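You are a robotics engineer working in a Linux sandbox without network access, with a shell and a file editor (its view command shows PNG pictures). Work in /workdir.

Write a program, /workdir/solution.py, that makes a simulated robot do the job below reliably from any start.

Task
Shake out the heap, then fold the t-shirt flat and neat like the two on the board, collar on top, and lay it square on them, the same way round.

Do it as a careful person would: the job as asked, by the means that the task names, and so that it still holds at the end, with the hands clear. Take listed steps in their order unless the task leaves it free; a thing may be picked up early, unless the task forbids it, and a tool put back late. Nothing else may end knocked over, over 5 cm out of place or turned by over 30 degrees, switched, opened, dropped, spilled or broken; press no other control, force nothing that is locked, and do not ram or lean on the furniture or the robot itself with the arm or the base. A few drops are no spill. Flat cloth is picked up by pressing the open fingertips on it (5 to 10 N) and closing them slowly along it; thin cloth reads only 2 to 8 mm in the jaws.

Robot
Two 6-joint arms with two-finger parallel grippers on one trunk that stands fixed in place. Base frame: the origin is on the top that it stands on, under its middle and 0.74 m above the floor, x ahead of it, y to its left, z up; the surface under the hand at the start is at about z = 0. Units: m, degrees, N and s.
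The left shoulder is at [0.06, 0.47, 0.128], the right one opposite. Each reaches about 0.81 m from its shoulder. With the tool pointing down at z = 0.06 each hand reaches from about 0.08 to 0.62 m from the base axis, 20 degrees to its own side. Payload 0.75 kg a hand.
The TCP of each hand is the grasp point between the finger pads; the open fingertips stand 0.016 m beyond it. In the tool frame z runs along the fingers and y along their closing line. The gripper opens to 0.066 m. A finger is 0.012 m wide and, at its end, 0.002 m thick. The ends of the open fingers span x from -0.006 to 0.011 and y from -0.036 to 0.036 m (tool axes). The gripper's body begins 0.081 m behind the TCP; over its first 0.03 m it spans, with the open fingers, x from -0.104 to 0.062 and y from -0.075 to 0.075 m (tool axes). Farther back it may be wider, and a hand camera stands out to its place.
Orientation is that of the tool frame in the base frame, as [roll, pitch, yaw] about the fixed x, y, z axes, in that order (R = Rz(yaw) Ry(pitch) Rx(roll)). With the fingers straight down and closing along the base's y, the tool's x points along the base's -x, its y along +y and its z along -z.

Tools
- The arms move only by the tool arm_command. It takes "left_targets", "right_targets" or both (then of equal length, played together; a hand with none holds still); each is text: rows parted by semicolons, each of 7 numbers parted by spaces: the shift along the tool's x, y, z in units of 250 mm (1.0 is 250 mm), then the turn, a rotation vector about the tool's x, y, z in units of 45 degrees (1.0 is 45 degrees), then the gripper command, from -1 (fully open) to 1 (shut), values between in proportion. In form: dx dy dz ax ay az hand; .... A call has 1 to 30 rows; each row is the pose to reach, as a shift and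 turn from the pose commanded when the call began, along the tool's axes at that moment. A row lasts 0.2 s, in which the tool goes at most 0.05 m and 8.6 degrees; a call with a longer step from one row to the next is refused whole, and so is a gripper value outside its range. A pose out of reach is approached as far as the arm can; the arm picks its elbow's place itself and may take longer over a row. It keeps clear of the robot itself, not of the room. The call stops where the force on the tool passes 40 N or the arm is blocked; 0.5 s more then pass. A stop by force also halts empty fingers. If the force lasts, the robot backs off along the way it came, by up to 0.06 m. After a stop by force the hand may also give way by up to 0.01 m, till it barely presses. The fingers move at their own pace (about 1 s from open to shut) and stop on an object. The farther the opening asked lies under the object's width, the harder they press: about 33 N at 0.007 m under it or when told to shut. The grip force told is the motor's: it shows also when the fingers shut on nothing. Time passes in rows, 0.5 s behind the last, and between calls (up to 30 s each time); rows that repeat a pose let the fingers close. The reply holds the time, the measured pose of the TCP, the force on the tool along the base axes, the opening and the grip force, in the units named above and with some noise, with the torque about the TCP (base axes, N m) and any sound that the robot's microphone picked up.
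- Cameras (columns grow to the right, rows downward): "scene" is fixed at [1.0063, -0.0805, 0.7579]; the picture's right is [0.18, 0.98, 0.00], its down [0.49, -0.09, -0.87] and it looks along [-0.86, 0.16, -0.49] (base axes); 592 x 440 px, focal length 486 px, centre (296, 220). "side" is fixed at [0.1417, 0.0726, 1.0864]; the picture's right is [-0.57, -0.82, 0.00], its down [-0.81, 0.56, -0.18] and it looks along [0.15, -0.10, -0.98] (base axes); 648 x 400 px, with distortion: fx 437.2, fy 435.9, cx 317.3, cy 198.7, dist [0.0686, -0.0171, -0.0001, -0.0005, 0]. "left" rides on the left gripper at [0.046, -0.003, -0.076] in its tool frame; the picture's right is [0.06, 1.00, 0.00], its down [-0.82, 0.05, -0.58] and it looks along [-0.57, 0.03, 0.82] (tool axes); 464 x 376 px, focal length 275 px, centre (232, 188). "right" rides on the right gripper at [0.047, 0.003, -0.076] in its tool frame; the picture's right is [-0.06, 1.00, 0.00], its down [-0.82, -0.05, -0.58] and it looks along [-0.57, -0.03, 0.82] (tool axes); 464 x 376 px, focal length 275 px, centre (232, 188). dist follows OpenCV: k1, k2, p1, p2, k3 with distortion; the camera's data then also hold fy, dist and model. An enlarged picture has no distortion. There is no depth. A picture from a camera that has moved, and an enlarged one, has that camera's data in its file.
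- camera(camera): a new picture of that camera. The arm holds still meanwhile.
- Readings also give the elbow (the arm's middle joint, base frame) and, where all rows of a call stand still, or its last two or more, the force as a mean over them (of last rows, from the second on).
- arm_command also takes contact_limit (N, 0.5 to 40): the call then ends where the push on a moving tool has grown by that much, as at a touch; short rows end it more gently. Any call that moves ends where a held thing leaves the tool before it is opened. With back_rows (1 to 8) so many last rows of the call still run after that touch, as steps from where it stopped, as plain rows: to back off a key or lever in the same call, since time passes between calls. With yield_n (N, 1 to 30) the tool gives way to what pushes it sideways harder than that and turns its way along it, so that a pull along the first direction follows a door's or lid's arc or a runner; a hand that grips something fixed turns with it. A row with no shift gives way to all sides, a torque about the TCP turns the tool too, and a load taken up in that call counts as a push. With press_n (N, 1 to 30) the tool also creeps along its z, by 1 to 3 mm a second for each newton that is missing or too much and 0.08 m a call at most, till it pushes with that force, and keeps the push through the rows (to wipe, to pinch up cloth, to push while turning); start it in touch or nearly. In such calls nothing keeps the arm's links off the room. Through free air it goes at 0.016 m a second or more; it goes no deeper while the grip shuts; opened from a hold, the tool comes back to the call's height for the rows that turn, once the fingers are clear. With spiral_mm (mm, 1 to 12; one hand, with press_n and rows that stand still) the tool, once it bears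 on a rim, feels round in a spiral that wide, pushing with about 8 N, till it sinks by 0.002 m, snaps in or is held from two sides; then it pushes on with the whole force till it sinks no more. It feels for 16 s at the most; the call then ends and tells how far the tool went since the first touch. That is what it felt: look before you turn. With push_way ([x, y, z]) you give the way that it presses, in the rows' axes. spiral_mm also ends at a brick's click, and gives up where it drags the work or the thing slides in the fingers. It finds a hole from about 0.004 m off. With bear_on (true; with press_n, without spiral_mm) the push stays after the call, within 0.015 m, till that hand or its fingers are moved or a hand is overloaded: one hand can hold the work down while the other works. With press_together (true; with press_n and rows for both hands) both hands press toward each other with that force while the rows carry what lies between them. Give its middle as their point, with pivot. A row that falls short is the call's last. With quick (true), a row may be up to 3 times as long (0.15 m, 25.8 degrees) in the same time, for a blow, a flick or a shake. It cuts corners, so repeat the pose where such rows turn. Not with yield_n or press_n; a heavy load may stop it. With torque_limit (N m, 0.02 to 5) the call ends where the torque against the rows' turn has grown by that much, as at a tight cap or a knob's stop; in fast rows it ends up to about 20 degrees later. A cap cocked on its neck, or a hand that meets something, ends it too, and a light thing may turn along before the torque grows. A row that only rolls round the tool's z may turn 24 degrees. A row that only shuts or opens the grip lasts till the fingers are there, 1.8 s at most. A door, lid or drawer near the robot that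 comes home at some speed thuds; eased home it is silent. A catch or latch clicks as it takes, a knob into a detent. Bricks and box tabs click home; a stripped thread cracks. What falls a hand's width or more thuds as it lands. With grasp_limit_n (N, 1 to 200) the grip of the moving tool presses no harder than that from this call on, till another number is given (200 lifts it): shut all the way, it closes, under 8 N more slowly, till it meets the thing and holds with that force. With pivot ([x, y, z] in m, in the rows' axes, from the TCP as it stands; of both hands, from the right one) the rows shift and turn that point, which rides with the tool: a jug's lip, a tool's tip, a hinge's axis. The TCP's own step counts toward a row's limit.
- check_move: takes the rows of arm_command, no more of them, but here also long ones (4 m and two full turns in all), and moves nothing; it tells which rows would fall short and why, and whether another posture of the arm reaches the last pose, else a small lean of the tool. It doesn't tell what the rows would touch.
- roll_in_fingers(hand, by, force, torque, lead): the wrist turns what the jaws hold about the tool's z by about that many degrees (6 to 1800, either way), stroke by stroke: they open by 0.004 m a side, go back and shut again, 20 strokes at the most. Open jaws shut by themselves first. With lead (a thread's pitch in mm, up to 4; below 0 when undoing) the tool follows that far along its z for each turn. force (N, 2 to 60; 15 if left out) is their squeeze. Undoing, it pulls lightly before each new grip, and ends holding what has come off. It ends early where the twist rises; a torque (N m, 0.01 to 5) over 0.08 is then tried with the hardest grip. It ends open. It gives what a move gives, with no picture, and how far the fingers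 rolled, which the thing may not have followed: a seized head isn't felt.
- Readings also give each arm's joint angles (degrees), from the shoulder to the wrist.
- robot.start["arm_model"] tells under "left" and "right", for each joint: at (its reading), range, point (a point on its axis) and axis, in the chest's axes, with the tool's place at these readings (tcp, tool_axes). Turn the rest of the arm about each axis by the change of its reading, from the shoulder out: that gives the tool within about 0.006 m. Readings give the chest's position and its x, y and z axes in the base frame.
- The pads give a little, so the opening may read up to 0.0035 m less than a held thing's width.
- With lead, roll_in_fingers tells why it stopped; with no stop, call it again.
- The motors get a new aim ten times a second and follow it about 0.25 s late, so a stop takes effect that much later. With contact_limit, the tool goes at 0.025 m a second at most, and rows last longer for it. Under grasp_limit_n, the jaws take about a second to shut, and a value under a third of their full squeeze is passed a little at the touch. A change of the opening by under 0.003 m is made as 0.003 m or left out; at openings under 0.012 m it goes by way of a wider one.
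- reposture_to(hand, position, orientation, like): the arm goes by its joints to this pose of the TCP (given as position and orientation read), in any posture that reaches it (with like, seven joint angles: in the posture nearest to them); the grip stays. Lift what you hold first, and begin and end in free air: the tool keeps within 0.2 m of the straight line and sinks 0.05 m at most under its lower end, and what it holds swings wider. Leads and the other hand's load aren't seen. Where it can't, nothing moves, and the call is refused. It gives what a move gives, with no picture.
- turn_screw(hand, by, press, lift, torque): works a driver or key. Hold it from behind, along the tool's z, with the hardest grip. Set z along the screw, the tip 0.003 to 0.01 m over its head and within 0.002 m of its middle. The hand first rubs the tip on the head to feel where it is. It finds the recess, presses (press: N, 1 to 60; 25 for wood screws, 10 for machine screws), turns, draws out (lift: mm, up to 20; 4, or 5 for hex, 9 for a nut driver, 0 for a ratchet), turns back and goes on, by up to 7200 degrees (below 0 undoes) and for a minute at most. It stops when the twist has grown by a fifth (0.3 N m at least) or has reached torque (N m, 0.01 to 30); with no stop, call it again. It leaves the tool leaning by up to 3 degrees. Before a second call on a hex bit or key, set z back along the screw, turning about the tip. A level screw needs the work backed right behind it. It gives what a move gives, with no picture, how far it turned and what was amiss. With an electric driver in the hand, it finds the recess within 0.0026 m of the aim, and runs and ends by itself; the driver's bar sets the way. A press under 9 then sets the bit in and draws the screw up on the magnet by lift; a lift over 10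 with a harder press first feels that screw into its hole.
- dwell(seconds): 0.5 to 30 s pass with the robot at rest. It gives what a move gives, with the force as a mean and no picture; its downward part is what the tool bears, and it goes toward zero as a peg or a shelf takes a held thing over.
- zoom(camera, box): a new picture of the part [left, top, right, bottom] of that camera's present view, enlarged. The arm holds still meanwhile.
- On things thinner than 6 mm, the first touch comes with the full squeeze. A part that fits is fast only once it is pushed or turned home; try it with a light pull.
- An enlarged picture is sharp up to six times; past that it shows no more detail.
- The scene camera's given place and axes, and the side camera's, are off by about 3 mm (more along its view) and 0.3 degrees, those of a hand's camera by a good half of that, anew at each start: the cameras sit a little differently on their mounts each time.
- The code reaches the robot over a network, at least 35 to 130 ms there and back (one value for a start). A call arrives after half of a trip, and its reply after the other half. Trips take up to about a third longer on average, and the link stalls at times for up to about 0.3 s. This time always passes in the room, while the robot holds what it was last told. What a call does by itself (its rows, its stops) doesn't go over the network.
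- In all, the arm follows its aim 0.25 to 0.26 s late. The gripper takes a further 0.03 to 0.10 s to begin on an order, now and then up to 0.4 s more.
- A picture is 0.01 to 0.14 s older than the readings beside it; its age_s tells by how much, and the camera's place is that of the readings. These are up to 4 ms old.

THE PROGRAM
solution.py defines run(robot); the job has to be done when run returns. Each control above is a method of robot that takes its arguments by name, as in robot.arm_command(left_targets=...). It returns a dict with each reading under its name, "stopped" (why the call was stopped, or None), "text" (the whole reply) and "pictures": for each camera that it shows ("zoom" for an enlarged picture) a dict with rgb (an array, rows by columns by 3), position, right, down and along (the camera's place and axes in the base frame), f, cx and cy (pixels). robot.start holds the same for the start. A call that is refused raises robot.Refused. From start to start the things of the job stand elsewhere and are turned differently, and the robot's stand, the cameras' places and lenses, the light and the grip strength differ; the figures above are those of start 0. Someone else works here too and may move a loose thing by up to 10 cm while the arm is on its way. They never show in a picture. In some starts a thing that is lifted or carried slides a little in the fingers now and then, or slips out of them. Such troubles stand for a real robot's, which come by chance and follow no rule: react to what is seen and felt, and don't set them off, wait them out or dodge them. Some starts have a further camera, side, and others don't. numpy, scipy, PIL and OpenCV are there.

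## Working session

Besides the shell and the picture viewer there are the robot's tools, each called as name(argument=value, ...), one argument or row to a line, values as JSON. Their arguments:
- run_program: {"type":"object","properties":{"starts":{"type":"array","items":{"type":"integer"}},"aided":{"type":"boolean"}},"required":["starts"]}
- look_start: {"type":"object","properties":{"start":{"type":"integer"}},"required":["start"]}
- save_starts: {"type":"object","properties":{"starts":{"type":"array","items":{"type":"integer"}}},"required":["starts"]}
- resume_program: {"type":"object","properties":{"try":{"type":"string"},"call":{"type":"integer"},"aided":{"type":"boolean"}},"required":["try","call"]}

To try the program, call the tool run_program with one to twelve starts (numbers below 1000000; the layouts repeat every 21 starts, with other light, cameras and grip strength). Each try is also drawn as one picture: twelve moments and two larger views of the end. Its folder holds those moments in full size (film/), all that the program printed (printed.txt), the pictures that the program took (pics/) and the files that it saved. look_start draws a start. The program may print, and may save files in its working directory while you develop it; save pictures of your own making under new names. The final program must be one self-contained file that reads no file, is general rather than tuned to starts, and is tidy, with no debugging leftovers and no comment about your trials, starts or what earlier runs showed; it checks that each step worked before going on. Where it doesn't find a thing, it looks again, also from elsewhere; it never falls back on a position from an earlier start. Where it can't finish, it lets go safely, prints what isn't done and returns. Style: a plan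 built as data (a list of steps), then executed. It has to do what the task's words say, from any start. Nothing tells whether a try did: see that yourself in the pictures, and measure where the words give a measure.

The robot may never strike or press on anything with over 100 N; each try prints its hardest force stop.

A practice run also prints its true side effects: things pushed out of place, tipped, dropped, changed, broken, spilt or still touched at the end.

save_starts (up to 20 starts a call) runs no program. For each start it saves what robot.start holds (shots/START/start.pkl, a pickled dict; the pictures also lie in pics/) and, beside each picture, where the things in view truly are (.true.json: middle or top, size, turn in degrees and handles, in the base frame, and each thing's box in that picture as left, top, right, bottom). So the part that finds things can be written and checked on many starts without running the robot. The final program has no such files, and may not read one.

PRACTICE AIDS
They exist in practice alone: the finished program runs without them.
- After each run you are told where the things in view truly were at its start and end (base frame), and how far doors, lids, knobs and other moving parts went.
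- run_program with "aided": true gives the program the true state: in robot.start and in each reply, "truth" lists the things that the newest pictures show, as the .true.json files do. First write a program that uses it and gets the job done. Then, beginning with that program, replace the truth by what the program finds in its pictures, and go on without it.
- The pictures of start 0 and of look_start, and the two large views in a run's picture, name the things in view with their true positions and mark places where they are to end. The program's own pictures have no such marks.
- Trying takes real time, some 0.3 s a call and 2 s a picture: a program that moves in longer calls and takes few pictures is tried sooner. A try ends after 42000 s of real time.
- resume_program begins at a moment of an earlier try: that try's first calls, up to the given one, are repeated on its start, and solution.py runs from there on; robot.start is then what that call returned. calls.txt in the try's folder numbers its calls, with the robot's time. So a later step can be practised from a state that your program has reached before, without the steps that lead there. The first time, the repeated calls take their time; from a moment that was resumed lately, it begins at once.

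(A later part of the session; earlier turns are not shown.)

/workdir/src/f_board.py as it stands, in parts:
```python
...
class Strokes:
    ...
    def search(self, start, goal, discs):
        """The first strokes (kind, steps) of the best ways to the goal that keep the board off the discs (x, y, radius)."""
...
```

run_program(
  starts=[0,1,7,18,2,4,5,12,15,16,8,17],
  aided=true,
)

```text
start 0: the program ran to its end; ended at 138 s after 96 calls; force stops 1, the hardest at 40 N; side effects: none; picture: runs/014_start0/film.png
truly, at the start (base frame, m): junior t-shirt middle [-0.008, -0.164, 0.035], its own corners (two of the hem, then the upper outer ends) [[-0.068, -0.217, 0.002], [-0.027, -0.151, 0.001], [0.073, -0.221, 0.001], [-0.102, -0.155, 0.003]], the middle of its top edge [0.094, -0.136, 0.002], 17% lying open; shirt tub middle [0.428, -0.277, 0.045], turned 36.0 degrees
truly, at the end (base frame, m): junior t-shirt middle [-0.008, -0.164, 0.035], its own corners (two of the hem, then the upper outer ends) [[-0.068, -0.217, 0.002], [-0.027, -0.151, 0.001], [0.073, -0.221, 0.001], [-0.102, -0.155, 0.003]], the middle of its top edge [0.094, -0.136, 0.002], 17% lying open; shirt tub middle [0.428, -0.277, 0.045], turned 36.0 degrees
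variant {'ZED': 1, 'DRAG_FORCE': 7}
t=26 n=22 Could not fetch: a move was stopped: stopped in row 5 (left hand): the force on the tool passed its limit at 40 N (the readings are from after the stop); the commanded pose is now the measured one.
Done.
t=137 calls=96 wall=8 min

start 1: the program ran to its end; ended at 154 s after 106 calls; force stops 2, the hardest at 40 N; side effects: none; picture: runs/014_start1/film.png
truly, at the start (base frame, m): junior t-shirt middle [0.027, -0.199, 0.035], its own corners (two of the hem, then the upper outer ends) [[-0.033, -0.253, 0.002], [0.008, -0.186, 0.001], [0.109, -0.256, 0.001], [-0.067, -0.19, 0.003]], the middle of its top edge [0.13, -0.172, 0.002], 17% lying open; shirt tub middle [0.446, -0.274, 0.045], turned 38.0 degrees
truly, at the end (base frame, m): junior t-shirt middle [0.027, -0.199, 0.035], its own corners (two of the hem, then the upper outer ends) [[-0.033, -0.253, 0.002], [0.008, -0.186, 0.001], [0.109, -0.256, 0.001], [-0.067, -0.19, 0.003]], the middle of its top edge [0.13, -0.172, 0.002], 17% lying open; shirt tub middle [0.446, -0.274, 0.045], turned 38.0 degrees
variant {'ZED': 1, 'DRAG_FORCE': 10}
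t=104 n=69 Could not back: a move was stopped: stopped in row 4 (left hand): the force on the tool passed its limit at 40 N (the readings are from after the stop); the commanded pose is now the measured one.
t=107 n=71 Could not back: a move was stopped: stopped in row 4 (left hand): the force on the tool passed its limit at 40 N (the readings are from after the stop); the commanded pose is now the measured one.
Done.
t=154 calls=106 wall=9 min

start 7: the program ran to its end; ended at 86 s after 79 calls; force stops 4, the hardest at 43 N; side effects: shirt board was pushed out of place; picture: runs/014_start7/film.png
truly, at the start (base frame, m): junior t-shirt middle [-0.041, -0.155, 0.035], its own corners (two of the hem, then the upper outer ends) [[0.019, -0.101, 0.002], [-0.022, -0.167, 0.001], [-0.123, -0.097, 0.001], [0.053, -0.164, 0.003]], the middle of its top edge [-0.144, -0.182, 0.002], 17% lying open; shirt tub middle [0.371, -0.277, 0.045], turned 50.0 degrees
truly, at the end (base frame, m): junior t-shirt middle [-0.041, -0.155, 0.035], its own corners (two of the hem, then the upper outer ends) [[0.019, -0.101, 0.002], [-0.022, -0.167, 0.001], [-0.123, -0.097, 0.001], [0.053, -0.164, 0.003]], the middle of its top edge [-0.144, -0.182, 0.002], 17% lying open; shirt tub middle [0.371, -0.277, 0.045], turned 50.0 degrees
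variant {'ZED': 1, 'DRAG_FORCE': 14}
t=42 n=35 Could not fetch: a move was stopped: stopped in row 4 (left hand): the force on the tool passed its limit at 40 N (the readings are from after the stop); the commanded pose is now the measured one.
t=53 n=46 Could not fetch: a move was stopped: stopped in row 4 (left hand): the force on the tool passed its limit at 40 N (the readings are from after the stop); the commanded pose is now the measured one.
t=74 n=65 Could not fetch: a move was stopped: stopped in row 5 (left hand): the force on the tool passed its limit at 43 N (the readings are from after the stop); the commanded pose is now the measured one.
t=84 n=76 Could not fetch: a move was stopped: stopped in row 4 (left hand): the force on the tool passed its limit at 40 N (the readings are from after the stop); the commanded pose is now the measured one.
Not done: fetch, Z, back.
t=86 calls=79 wall=5 min

start 18: the program ran to its end; ended at 133 s after 82 calls; force stops 2, the hardest at 40 N; side effects: none; picture: runs/014_start18/film.png
truly, at the start (base frame, m): junior t-shirt middle [-0.041, -0.155, 0.035], its own corners (two of the hem, then the upper outer ends) [[0.019, -0.101, 0.002], [-0.022, -0.167, 0.001], [-0.123, -0.097, 0.001], [0.053, -0.164, 0.003]], the middle of its top edge [-0.144, -0.182, 0.002], 17% lying open; shirt tub middle [0.341, -0.228, 0.045], turned 42.0 degrees
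truly, at the end (base frame, m): junior t-shirt middle [-0.041, -0.155, 0.035], its own corners (two of the hem, then the upper outer ends) [[0.019, -0.101, 0.002], [-0.022, -0.167, 0.001], [-0.123, -0.097, 0.001], [0.053, -0.164, 0.003]], the middle of its top edge [-0.144, -0.182, 0.002], 17% lying open; shirt tub middle [0.341, -0.228, 0.045], turned 42.0 degrees
variant {'ZED': 1, 'PULLING': 0.3}
t=101 n=61 Could not back: a move was stopped: stopped in row 4 (left hand): the force on the tool passed its limit at 40 N (the readings are from after the stop); the commanded pose is now the measured one.
t=105 n=63 Could not back: a move was stopped: stopped in row 4 (left hand): the force on the tool passed its limit at 40 N (the readings are from after the stop); the commanded pose is now the measured one.
Done.
t=133 calls=82 wall=7 min

start 2: the program ran to its end; ended at 120 s after 111 calls; force stops 4, the hardest at 40 N; side effects: shirt board was pushed out of place; picture: runs/014_start2/film.png
truly, at the start (base frame, m): junior t-shirt middle [0.027, -0.199, 0.035], its own corners (two of the hem, then the upper outer ends) [[-0.033, -0.253, 0.002], [0.008, -0.186, 0.001], [0.109, -0.256, 0.001], [-0.067, -0.19, 0.003]], the middle of its top edge [0.13, -0.172, 0.002], 17% lying open; shirt tub middle [0.463, -0.283, 0.045], turned 43.0 degrees
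truly, at the end (base frame, m): junior t-shirt middle [0.027, -0.199, 0.035], its own corners (two of the hem, then the upper outer ends) [[-0.033, -0.253, 0.002], [0.008, -0.186, 0.001], [0.109, -0.256, 0.001], [-0.067, -0.19, 0.003]], the middle of its top edge [0.13, -0.172, 0.002], 17% lying open; shirt tub middle [0.463, -0.283, 0.045], turned 43.0 degrees
variant {'DRAG_FORCE': 10}
t=62 n=55 Could not fetch: a move was stopped: stopped in row 5 (left hand): the force on the tool passed its limit at 40 N (the readings are from after the stop); the commanded pose is now the measured one.
t=87 n=78 Could not fetch: a move was stopped: stopped in row 5 (left hand): the force on the tool passed its limit at 40 N (the readings are from after the stop); the commanded pose is now the measured one.
t=107 n=97 Could not fetch: a move was stopped: stopped in row 5 (left hand): the force on the tool passed its limit at 40 N (the readings are from after the stop); the commanded pose is now the measured one.
t=118 n=108 Could not fetch: a move was stopped: stopped in row 4 (left hand): the force on the tool passed its limit at 40 N (the readings are from after the stop); the commanded pose is now the measured one.
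Not done: fetch, Z, back.
t=120 calls=111 wall=7 min

start 4: the program ran to its end; ended at 125 s after 98 calls; force stops 1, the hardest at 40 N; side effects: none; picture: runs/014_start4/film.png
truly, at the start (base frame, m): junior t-shirt middle [-0.041, -0.155, 0.035], its own corners (two of the hem, then the upper outer ends) [[0.019, -0.101, 0.002], [-0.022, -0.167, 0.001], [-0.123, -0.097, 0.001], [0.053, -0.164, 0.003]], the middle of its top edge [-0.144, -0.182, 0.002], 17% lying open; shirt tub middle [0.355, -0.306, 0.045], turned 42.0 degrees
truly, at the end (base frame, m): junior t-shirt middle [-0.041, -0.155, 0.035], its own corners (two of the hem, then the upper outer ends) [[0.019, -0.101, 0.002], [-0.022, -0.167, 0.001], [-0.123, -0.097, 0.001], [0.053, -0.164, 0.003]], the middle of its top edge [-0.144, -0.182, 0.002], 17% lying open; shirt tub middle [0.355, -0.306, 0.045], turned 42.0 degrees
variant {'DRAG_FORCE': 7, 'PULLING': 0.3}
t=83 n=67 Could not back: a move was stopped: stopped in row 4 (left hand): the force on the tool passed its limit at 40 N (the readings are from after the stop); the commanded pose is now the measured one.
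Done.
t=125 calls=98 wall=7 min

start 5: the program ran to its end; ended at 111 s after 80 calls; force stops 0; side effects: none; picture: runs/014_start5/film.png
truly, at the start (base frame, m): junior t-shirt middle [-0.041, -0.155, 0.035], its own corners (two of the hem, then the upper outer ends) [[0.019, -0.101, 0.002], [-0.022, -0.167, 0.001], [-0.123, -0.097, 0.001], [0.053, -0.164, 0.003]], the middle of its top edge [-0.144, -0.182, 0.002], 17% lying open; shirt tub middle [0.37, -0.245, 0.045], turned 48.0 degrees
truly, at the end (base frame, m): junior t-shirt middle [-0.041, -0.155, 0.035], its own corners (two of the hem, then the upper outer ends) [[0.019, -0.101, 0.002], [-0.022, -0.167, 0.001], [-0.123, -0.097, 0.001], [0.053, -0.164, 0.003]], the middle of its top edge [-0.144, -0.182, 0.002], 17% lying open; shirt tub middle [0.37, -0.245, 0.045], turned 48.0 degrees
variant {'DRAG_FORCE': 7}
Done.
t=111 calls=80 wall=6 min

start 12: the program ran to its end; ended at 132 s after 103 calls; force stops 0; side effects: none; picture: runs/014_start12/film.png
truly, at the start (base frame, m): junior t-shirt middle [-0.041, -0.155, 0.035], its own corners (two of the hem, then the upper outer ends) [[0.019, -0.101, 0.002], [-0.022, -0.167, 0.001], [-0.123, -0.097, 0.001], [0.053, -0.164, 0.003]], the middle of its top edge [-0.144, -0.182, 0.002], 17% lying open; shirt tub middle [0.362, -0.221, 0.045], turned 53.0 degrees
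truly, at the end (base frame, m): junior t-shirt middle [-0.041, -0.155, 0.035], its own corners (two of the hem, then the upper outer ends) [[0.019, -0.101, 0.002], [-0.022, -0.167, 0.001], [-0.123, -0.097, 0.001], [0.053, -0.164, 0.003]], the middle of its top edge [-0.144, -0.182, 0.002], 17% lying open; shirt tub middle [0.362, -0.221, 0.045], turned 53.0 degrees
variant {'DRAG_FORCE': 10}
t=21 n=18 Could not fetch: a move fell short.
Done.
t=132 calls=103 wall=8 min

start 15: the program ran to its end; ended at 102 s after 90 calls; force stops 4, the hardest at 40 N; side effects: shirt board was pushed out of place; picture: runs/014_start15/film.png
truly, at the start (base frame, m): junior t-shirt middle [0.027, -0.199, 0.035], its own corners (two of the hem, then the upper outer ends) [[-0.033, -0.253, 0.002], [0.008, -0.186, 0.001], [0.109, -0.256, 0.001], [-0.067, -0.19, 0.003]], the middle of its top edge [0.13, -0.172, 0.002], 17% lying open; shirt tub middle [0.475, -0.32, 0.045], turned 38.0 degrees
truly, at the end (base frame, m): junior t-shirt middle [0.027, -0.199, 0.035], its own corners (two of the hem, then the upper outer ends) [[-0.033, -0.253, 0.002], [0.008, -0.186, 0.001], [0.109, -0.256, 0.001], [-0.067, -0.19, 0.003]], the middle of its top edge [0.13, -0.172, 0.002], 17% lying open; shirt tub middle [0.475, -0.32, 0.045], turned 38.0 degrees
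variant {'DRAG_FORCE': 14}
t=49 n=38 Could not fetch: a move was stopped: stopped in row 4 (left hand): the force on the tool passed its limit at 40 N (the readings are from after the stop); the commanded pose is now the measured one.
t=59 n=49 Could not fetch: a move was stopped: stopped in row 4 (left hand): the force on the tool passed its limit at 40 N (the readings are from after the stop); the commanded pose is now the measured one.
t=79 n=68 Could not fetch: a move was stopped: stopped in row 3 (left hand): the force on the tool passed its limit at 40 N (the readings are from after the stop); the commanded pose is now the measured one.
t=100 n=87 Could not back: a move was stopped: stopped in row 5 (left hand): the force on the tool passed its limit at 40 N (the readings are from after the stop); the commanded pose is now the measured one.
Not done: back.
t=102 calls=90 wall=6 min

start 16: the program ran to its end; ended at 178 s after 125 calls; force stops 0; side effects: none; picture: runs/014_start16/film.png
truly, at the start (base frame, m): junior t-shirt middle [-0.041, -0.155, 0.035], its own corners (two of the hem, then the upper outer ends) [[0.019, -0.101, 0.002], [-0.022, -0.167, 0.001], [-0.123, -0.097, 0.001], [0.053, -0.164, 0.003]], the middle of its top edge [-0.144, -0.182, 0.002], 17% lying open; shirt tub middle [0.395, -0.258, 0.045], turned 40.0 degrees
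truly, at the end (base frame, m): junior t-shirt middle [-0.041, -0.155, 0.035], its own corners (two of the hem, then the upper outer ends) [[0.019, -0.101, 0.002], [-0.022, -0.167, 0.001], [-0.123, -0.097, 0.001], [0.053, -0.164, 0.003]], the middle of its top edge [-0.144, -0.182, 0.002], 17% lying open; shirt tub middle [0.395, -0.258, 0.045], turned 40.0 degrees
variant {'DRAG_FORCE': 10, 'PULLING': 0.3}
Done.
t=178 calls=125 wall=10 min

start 8: the program ran to its end; ended at 90 s after 75 calls; force stops 4, the hardest at 43 N; side effects: shirt board was pushed out of place; picture: runs/014_start8/film.png
truly, at the start (base frame, m): junior t-shirt middle [0.027, -0.199, 0.035], its own corners (two of the hem, then the upper outer ends) [[-0.033, -0.253, 0.002], [0.008, -0.186, 0.001], [0.109, -0.256, 0.001], [-0.067, -0.19, 0.003]], the middle of its top edge [0.13, -0.172, 0.002], 17% lying open; shirt tub middle [0.458, -0.271, 0.045], turned 57.0 degrees
truly, at the end (base frame, m): junior t-shirt middle [0.027, -0.199, 0.035], its own corners (two of the hem, then the upper outer ends) [[-0.033, -0.253, 0.002], [0.008, -0.186, 0.001], [0.109, -0.256, 0.001], [-0.067, -0.19, 0.003]], the middle of its top edge [0.13, -0.172, 0.002], 17% lying open; shirt tub middle [0.458, -0.271, 0.045], turned 57.0 degrees
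variant {'DRAG_FORCE': 14, 'PULLING': 0.3}
t=53 n=39 Could not fetch: a move was stopped: stopped in row 5 (left hand): the force on the tool passed its limit at 43 N (the readings are from after the stop); the commanded pose is now the measured one.
t=64 n=50 Could not fetch: a move was stopped: stopped in row 4 (left hand): the force on the tool passed its limit at 40 N (the readings are from after the stop); the commanded pose is now the measured one.
t=76 n=61 Could not fetch: a move was stopped: stopped in row 4 (left hand): the force on the tool passed its limit at 40 N (the readings are from after the stop); the commanded pose is now the measured one.
t=87 n=72 Could not fetch: a move was stopped: stopped in row 4 (left hand): the force on the tool passed its limit at 40 N (the readings are from after the stop); the commanded pose is now the measured one.
Not done: fetch, Z, back.
t=90 calls=75 wall=5 min

start 17: the program ran to its end; ended at 107 s after 80 calls; force stops 0; side effects: none; picture: runs/014_start17/film.png
truly, at the start (base frame, m): junior t-shirt middle [-0.041, -0.155, 0.035], its own corners (two of the hem, then the upper outer ends) [[0.019, -0.101, 0.002], [-0.022, -0.167, 0.001], [-0.123, -0.097, 0.001], [0.053, -0.164, 0.003]], the middle of its top edge [-0.144, -0.182, 0.002], 17% lying open; shirt tub middle [0.364, -0.245, 0.045], turned 47.0 degrees
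truly, at the end (base frame, m): junior t-shirt middle [-0.041, -0.155, 0.035], its own corners (two of the hem, then the upper outer ends) [[0.019, -0.101, 0.002], [-0.022, -0.167, 0.001], [-0.123, -0.097, 0.001], [0.053, -0.164, 0.003]], the middle of its top edge [-0.144, -0.182, 0.002], 17% lying open; shirt tub middle [0.364, -0.245, 0.045], turned 47.0 degrees
variant {'DRAG_FORCE': 5}
Done.
t=107 calls=80 wall=7 min
```

```bash
cd /workdir; cat > tmp/bl2.py <<'E'
import sys,re
import numpy as np
for n in sys.argv[2:]:
    T=open(f'runs/{sys.argv[1]}_start{n}/log.txt').read(); L=T.splitlines(); print('--',n,L[0][8:]); o=''
    for i,l in enumerate(L):
        if 'STROKE' in l: o=' '.join(l.split()[1:3])
        if '== put_back' in l: print('  back')
        if 'stroke' in l and 'press_n' in l:
            F=eval(re.search(r'F=(\[.*?\])',L[i+1])[1]); z=eval(re.search(r'p=(\[.*?\])',L[i+1])[1])[2]-.016; o+=f" {'STOP' if 'STOP' in l else ''} z{z*1000:.0f} F{F[2]:.0f}"
        if 'PILE' in l:
            e=[(k,np.array(eval(v)),int(a)) for k,v,a in re.findall(r'\| (\w) (\[.*?\]) (-?\d+)',l)]; f=[x for x in e if x[0]=='f']; b=[x for x in e if x[0]=='s']
            print('  ',o,'=>',' '.join(l.split()[2:5]),'err',(f[0][1].astype(int),f[0][2]) if f else '', 'slip',((b[0][1]-f[0][1]).astype(int),b[0][2]-f[0][2]) if f and b else ''); o=''
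E
python tmp/bl2.py 014 5 17 12 16 0 4 | sed 's/array//g; s/  */ /g' | cut -c1-130
```

```text
-- 5 {'DRAG_FORCE': 7}
 => [-0.311, 0.204] 48.6 err (([ 3, -1]), -2) slip (([0, 0]), 1)
 (-0.07,0.08) 315x12 z34 F8 z36 F10 => [-0.19, 0.183] 25.3 err (([3, 0]), -2) slip (([1, 0]), 0)
 (-0.07,0.00) 345x8 z35 F9 z37 F10 => [-0.096, 0.187] 16.6 err (([2, 1]), -1) slip (([1, 1]), 0)
 (-0.07,0.08) 345x8 z37 F8 z38 F10 => [-0.008, 0.192] 2.7 err (([2, 2]), -1) slip (([2, 1]), -1)
 (-0.07,0.08) 330x2 z38 F8 z38 F9 => [0.0, 0.183] -0.4 err (([2, 1]), -1) slip (([2, 1]), -1)
 (-0.07,0.00) 180x12 z38 F8 z36 F8 => [-0.153, 0.154] 20.1 err (([ 4, -1]), -2) slip (([0, 0]), 0)
 (-0.00,0.08) 135x7 z36 F8 z36 F10 => [-0.228, 0.176] 28.4 err (([4, 1]), -3) slip (([0, 1]), 0)
 (-0.07,0.08) 135x4 z35 F9 z35 F10 => [-0.258, 0.176] 34.3 err (([4, 1]), -3) slip (([-2, 1]), 0)
 (-0.07,0.08) 120x6 z35 F8 z34 F9 => [-0.309, 0.186] 47.1 err (([3, 0]), -2) slip (([-3, 0]), 0)
-- 17 {'DRAG_FORCE': 5}
 => [-0.358, 0.183] 53.0 err (([1, 4]), -3) slip (([-1, 1]), 1)
 (-0.00,0.08) 300x12 z42 F8 z42 F6 => [-0.222, 0.156] 33.3 err (([1, 3]), -2) slip (([1, 0]), 1)
 (-0.07,0.00) 345x9 z42 F9 z42 F7 => [-0.123, 0.184] 20.8 err (([0, 4]), -2) slip (([1, 0]), 1)
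 (-0.07,0.08) 345x8 z40 F6 z40 F7 => [-0.039, 0.195] 10.2 err (([-1, 3]), -1) slip (([2, 1]), 0)
 (-0.07,-0.08) 15x5 z40 F7 z41 F9 => [0.01, 0.21] 1.6 err (([-2, 3]), 0) slip (([1, 0]), 0)
 (0.07,0.08) 270x2 z40 F7 z40 F8 => [0.005, 0.188] -2.2 err (([-2, 2]), 1) slip (([1, 0]), -1)
 (-0.07,-0.08) 180x12 z40 F6 z42 F8 => [-0.141, 0.195] 15.0 err (([0, 3]), -1) slip (([-1, 0]), 0)
 (-0.07,0.00) 165x13 z42 F6 z43 F8 => [-0.286, 0.161] 33.0 err (([2, 4]), -2) slip (([-2, 0]), 0)
 (-0.07,0.08) 120x7 z42 F9 z43 F8 => [-0.347, 0.179] 43.9 err (([2, 4]), -3) slip (([-3, 0]), 1)
-- 12 {'DRAG_FORCE': 10}
 => [-0.28, 0.238] 22.7 err (([1, 3]), -2) slip (([0, 1]), 1)
 (0.07,0.08) 300x9 z35 F12 z35 F12 => [-0.188, 0.171] 16.3 err (([2, 2]), -2) slip (([1, 0]), 0)
 (-0.00,0.08) 345x6 z37 F11 z36 F13 => [-0.102, 0.179] 14.0 err (([2, 3]), -2) slip (([ 3, -1]), 1)
 (-0.07,0.00) 0x9 z36 F10 z37 F13 => [-0.005, 0.185] 3.5 err (([0, 3]), -2) slip (([ 4, -2]), 0)
 (-0.07,0.08) 330x2 z37 F11 z36 F16 => [-0.004, 0.171] -0.2 err (([1, 3]), -2) slip (([ 3, -2]), 0)
 (-0.07,-0.08) 45x2 z36 F11 z37 F10 => [0.003, 0.188] -3.4 err (([1, 1]), -1) slip (([ 3, -2]), -1)
 (-0.07,0.08) 165x12 z37 F10 z36 F13 => [-0.147, 0.183] 14.5 err (([1, 3]), -2) slip (([ 2, -2]), 0)
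 (-0.07,-0.08) 150x6 z35 F12 z34 F10 => [-0.214, 0.203] 16.3 err (([2, 3]), -1) slip (([ 0, -1]), 0)
 (-0.07,0.00) 135x5 z35 F11 z35 F11 => [-0.251, 0.219] 19.4 err (([2, 4]), -1) slip (([0, 1]), 0)
 (0.07,0.08) 120x2 z35 F14 z35 F11 => [-0.249, 0.22] 20.1 err (([1, 4]), -2) slip (([0, 1]), 1)
 (-0.00,0.08) 120x3 z35 F12 z35 F11 => [-0.265, 0.223] 21.8 err (([2, 4]), -1) slip (([-1, 0]), 0)
-- 16 {'DRAG_FORCE': 10, 'PULLING': 0.3}
 => [-0.267, 0.222] 71.5 err (([3, 0]), -2) slip (([-1, 0]), 0)
 (-0.07,0.08) 330x11 z40 F12 z42 F11 => [-0.177, 0.289] 51.3 err (([1, 1]), -2) slip (([3, 4]), -1)
 (0.07,0.08) 240x11 z40 F11 z41 F12 => [-0.165, 0.181] 29.0 err (([5, 2]), -1) slip (([3, 2]), -2)
 (-0.07,0.08) 330x6 z41 F12 z41 F11 => [-0.101, 0.195] 17.3 err (([3, 2]), 0) slip (([4, 2]), -3)
 (-0.07,0.08) 330x5 z40 F12 z39 F13 => [-0.053, 0.182] 9.7 err (([3, 4]), 0) slip (([5, 1]), -3)
 (-0.07,0.00) 0x6 z41 F10 z40 F14 => [0.012, 0.189] 2.2 err (([0, 2]), 0) slip (([5, 1]), -3)
 (-0.07,0.00) 180x13 z40 F11 z41 F13 => [-0.148, 0.131] 19.5 err (([6, 0]), 0) slip (([2, 0]), -3)
 (-0.07,0.08) 135x13 z40 F11 z41 F14 => [-0.29, 0.137] 37.8 err (([9, 2]), -2) slip (([0, 1]), -2)
 (-0.00,0.08) 60x11 z41 F12 z41 F12 => [-0.313, 0.257] 55.7 err (([5, 1]), -1) slip (([0, 1]), -2)
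 (-0.07,-0.08) 225x2 z41 F13 z42 F11 => [-0.297, 0.23] 60.8 err (([4, 0]), -2) slip (([0, 0]), -1)
 (0.07,-0.08) 285x3 z42 F12 z42 F12 => [-0.284, 0.248] 63.5 err (([4, 0]), -1) slip (([0, 0]), -2)
 (-0.07,-0.08) 240x3 z41 F13 z41 F14 => [-0.287, 0.248] 64.6 err (([4, 1]), -1) slip (([-3, 0]), -1)
 (-0.07,-0.08) 240x3 z41 F14 z42 F14 => [-0.282, 0.249] 64.2 err (([4, 0]), -2) slip (([-2, 0]), -1)
 (-0.07,-0.08) 225x3 z41 F11 z41 F14 => [-0.285, 0.23] 67.9 err (([5, 0]), -2) slip (([-4, -1]), -1)
-- 0 {'ZED': 1, 'DRAG_FORCE': 7}
 => [-0.3, 0.145] 26.0 err (([-2, 7]), -3) slip (([0, 0]), 1)
 (-0.00,0.08) 345x10 z37 F10 z39 F9 => [-0.167, 0.174] 23.1 err (([-2, 5]), -1) slip (([2, 1]), 1)
 (-0.07,0.00) 0x12 STOP z43 F1 => [-0.167, 0.173] 23.1 err (([-1, 4]), -1) slip (([2, 1]), 1)
 (-0.07,0.00) 0x13 z40 F7 z39 F11 => [0.002, 0.198] 5.8 err (([-3, 2]), -2) slip (([4, 2]), 1)
 (-0.07,-0.08) 60x2 z39 F6 z40 F8 => [0.002, 0.215] 1.8 err (([-3, 2]), -2) slip (([4, 3]), 1)
 (-0.00,0.08) 285x3 z39 F8 z39 F9 => [0.01, 0.175] -3.6 err (([-3, 2]), -2) slip (([4, 0]), 0)
 (-0.00,0.08) 165x13 z38 F9 z38 F10 => [-0.162, 0.204] -0.6 err (([-1, 4]), -3) slip (([ 4, -7]), -1)
 (-0.07,-0.08) 195x13 z39 F7 z37 F12 => [-0.297, 0.145] 18.5 err (([1, 4]), -2) slip (([ 5, -6]), -1)
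-- 4 {'DRAG_FORCE': 7, 'PULLING': 0.3}
 => [-0.333, 0.141] 42.2 err (([10, -7]), 1) slip (([0, 0]), 1)
 (-0.00,0.08) 315x11 z47 F9 z45 F10 => [-0.197, 0.136] 23.9 err (([ 3, -2]), -2) slip (([3, 0]), 0)
 (-0.07,0.08) 0x12 z45 F8 z43 F8 => [-0.063, 0.217] 8.9 err (([9, 0]), -1) slip (([5, 4]), 1)
 (0.07,0.08) 300x3 z43 F8 z43 F12 => [-0.049, 0.191] 6.6 err (([8, 1]), 0) slip (([6, 2]), 1)
 (-0.07,0.08) 345x5 z42 F7 z41 F10 => [-0.007, 0.199] -0.4 err (([4, 0]), 0) slip (([7, 2]), 0)
 (-0.00,0.08) 315x2 z42 F8 z42 F11 => [-0.005, 0.191] -1.5 err (([5, 1]), 0) slip (([6, 1]), 0)
 (-0.07,0.08) 330x2 z42 F7 z41 F11 => [0.007, 0.189] -3.3 err (([4, 1]), 0) slip (([8, 1]), 0)
 (-0.07,0.00) 180x12 z42 F9 z45 F9 => [-0.136, 0.155] 13.1 err (([10, 1]), 0) slip (([5, 2]), 0)
 (-0.07,0.00) 165x10 z45 F8 z47 F10 => [-0.262, 0.128] 19.1 err (([ 0, -2]), -7) slip (([3, 3]), 0)
 (-0.07,0.08) 135x7 z46 F9 z47 F10 => [-0.319, 0.132] 36.2 err (([ 9, -5]), 0) slip (([1, 4]), 1)
```

```bash
cd /workdir; ls; wc -l src/*.py
```

```text
dev
hist
pics
runs
shots
sim
solution.py
src
src_v1
src_v3
start0
tmp
  156 src/a_base.py
  219 src/b_arms.py
  150 src/c_eyes.py
   88 src/d_shape.py
  214 src/e_hands.py
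  186 src/f_board.py
  289 src/g_job.py
 1302 total
```

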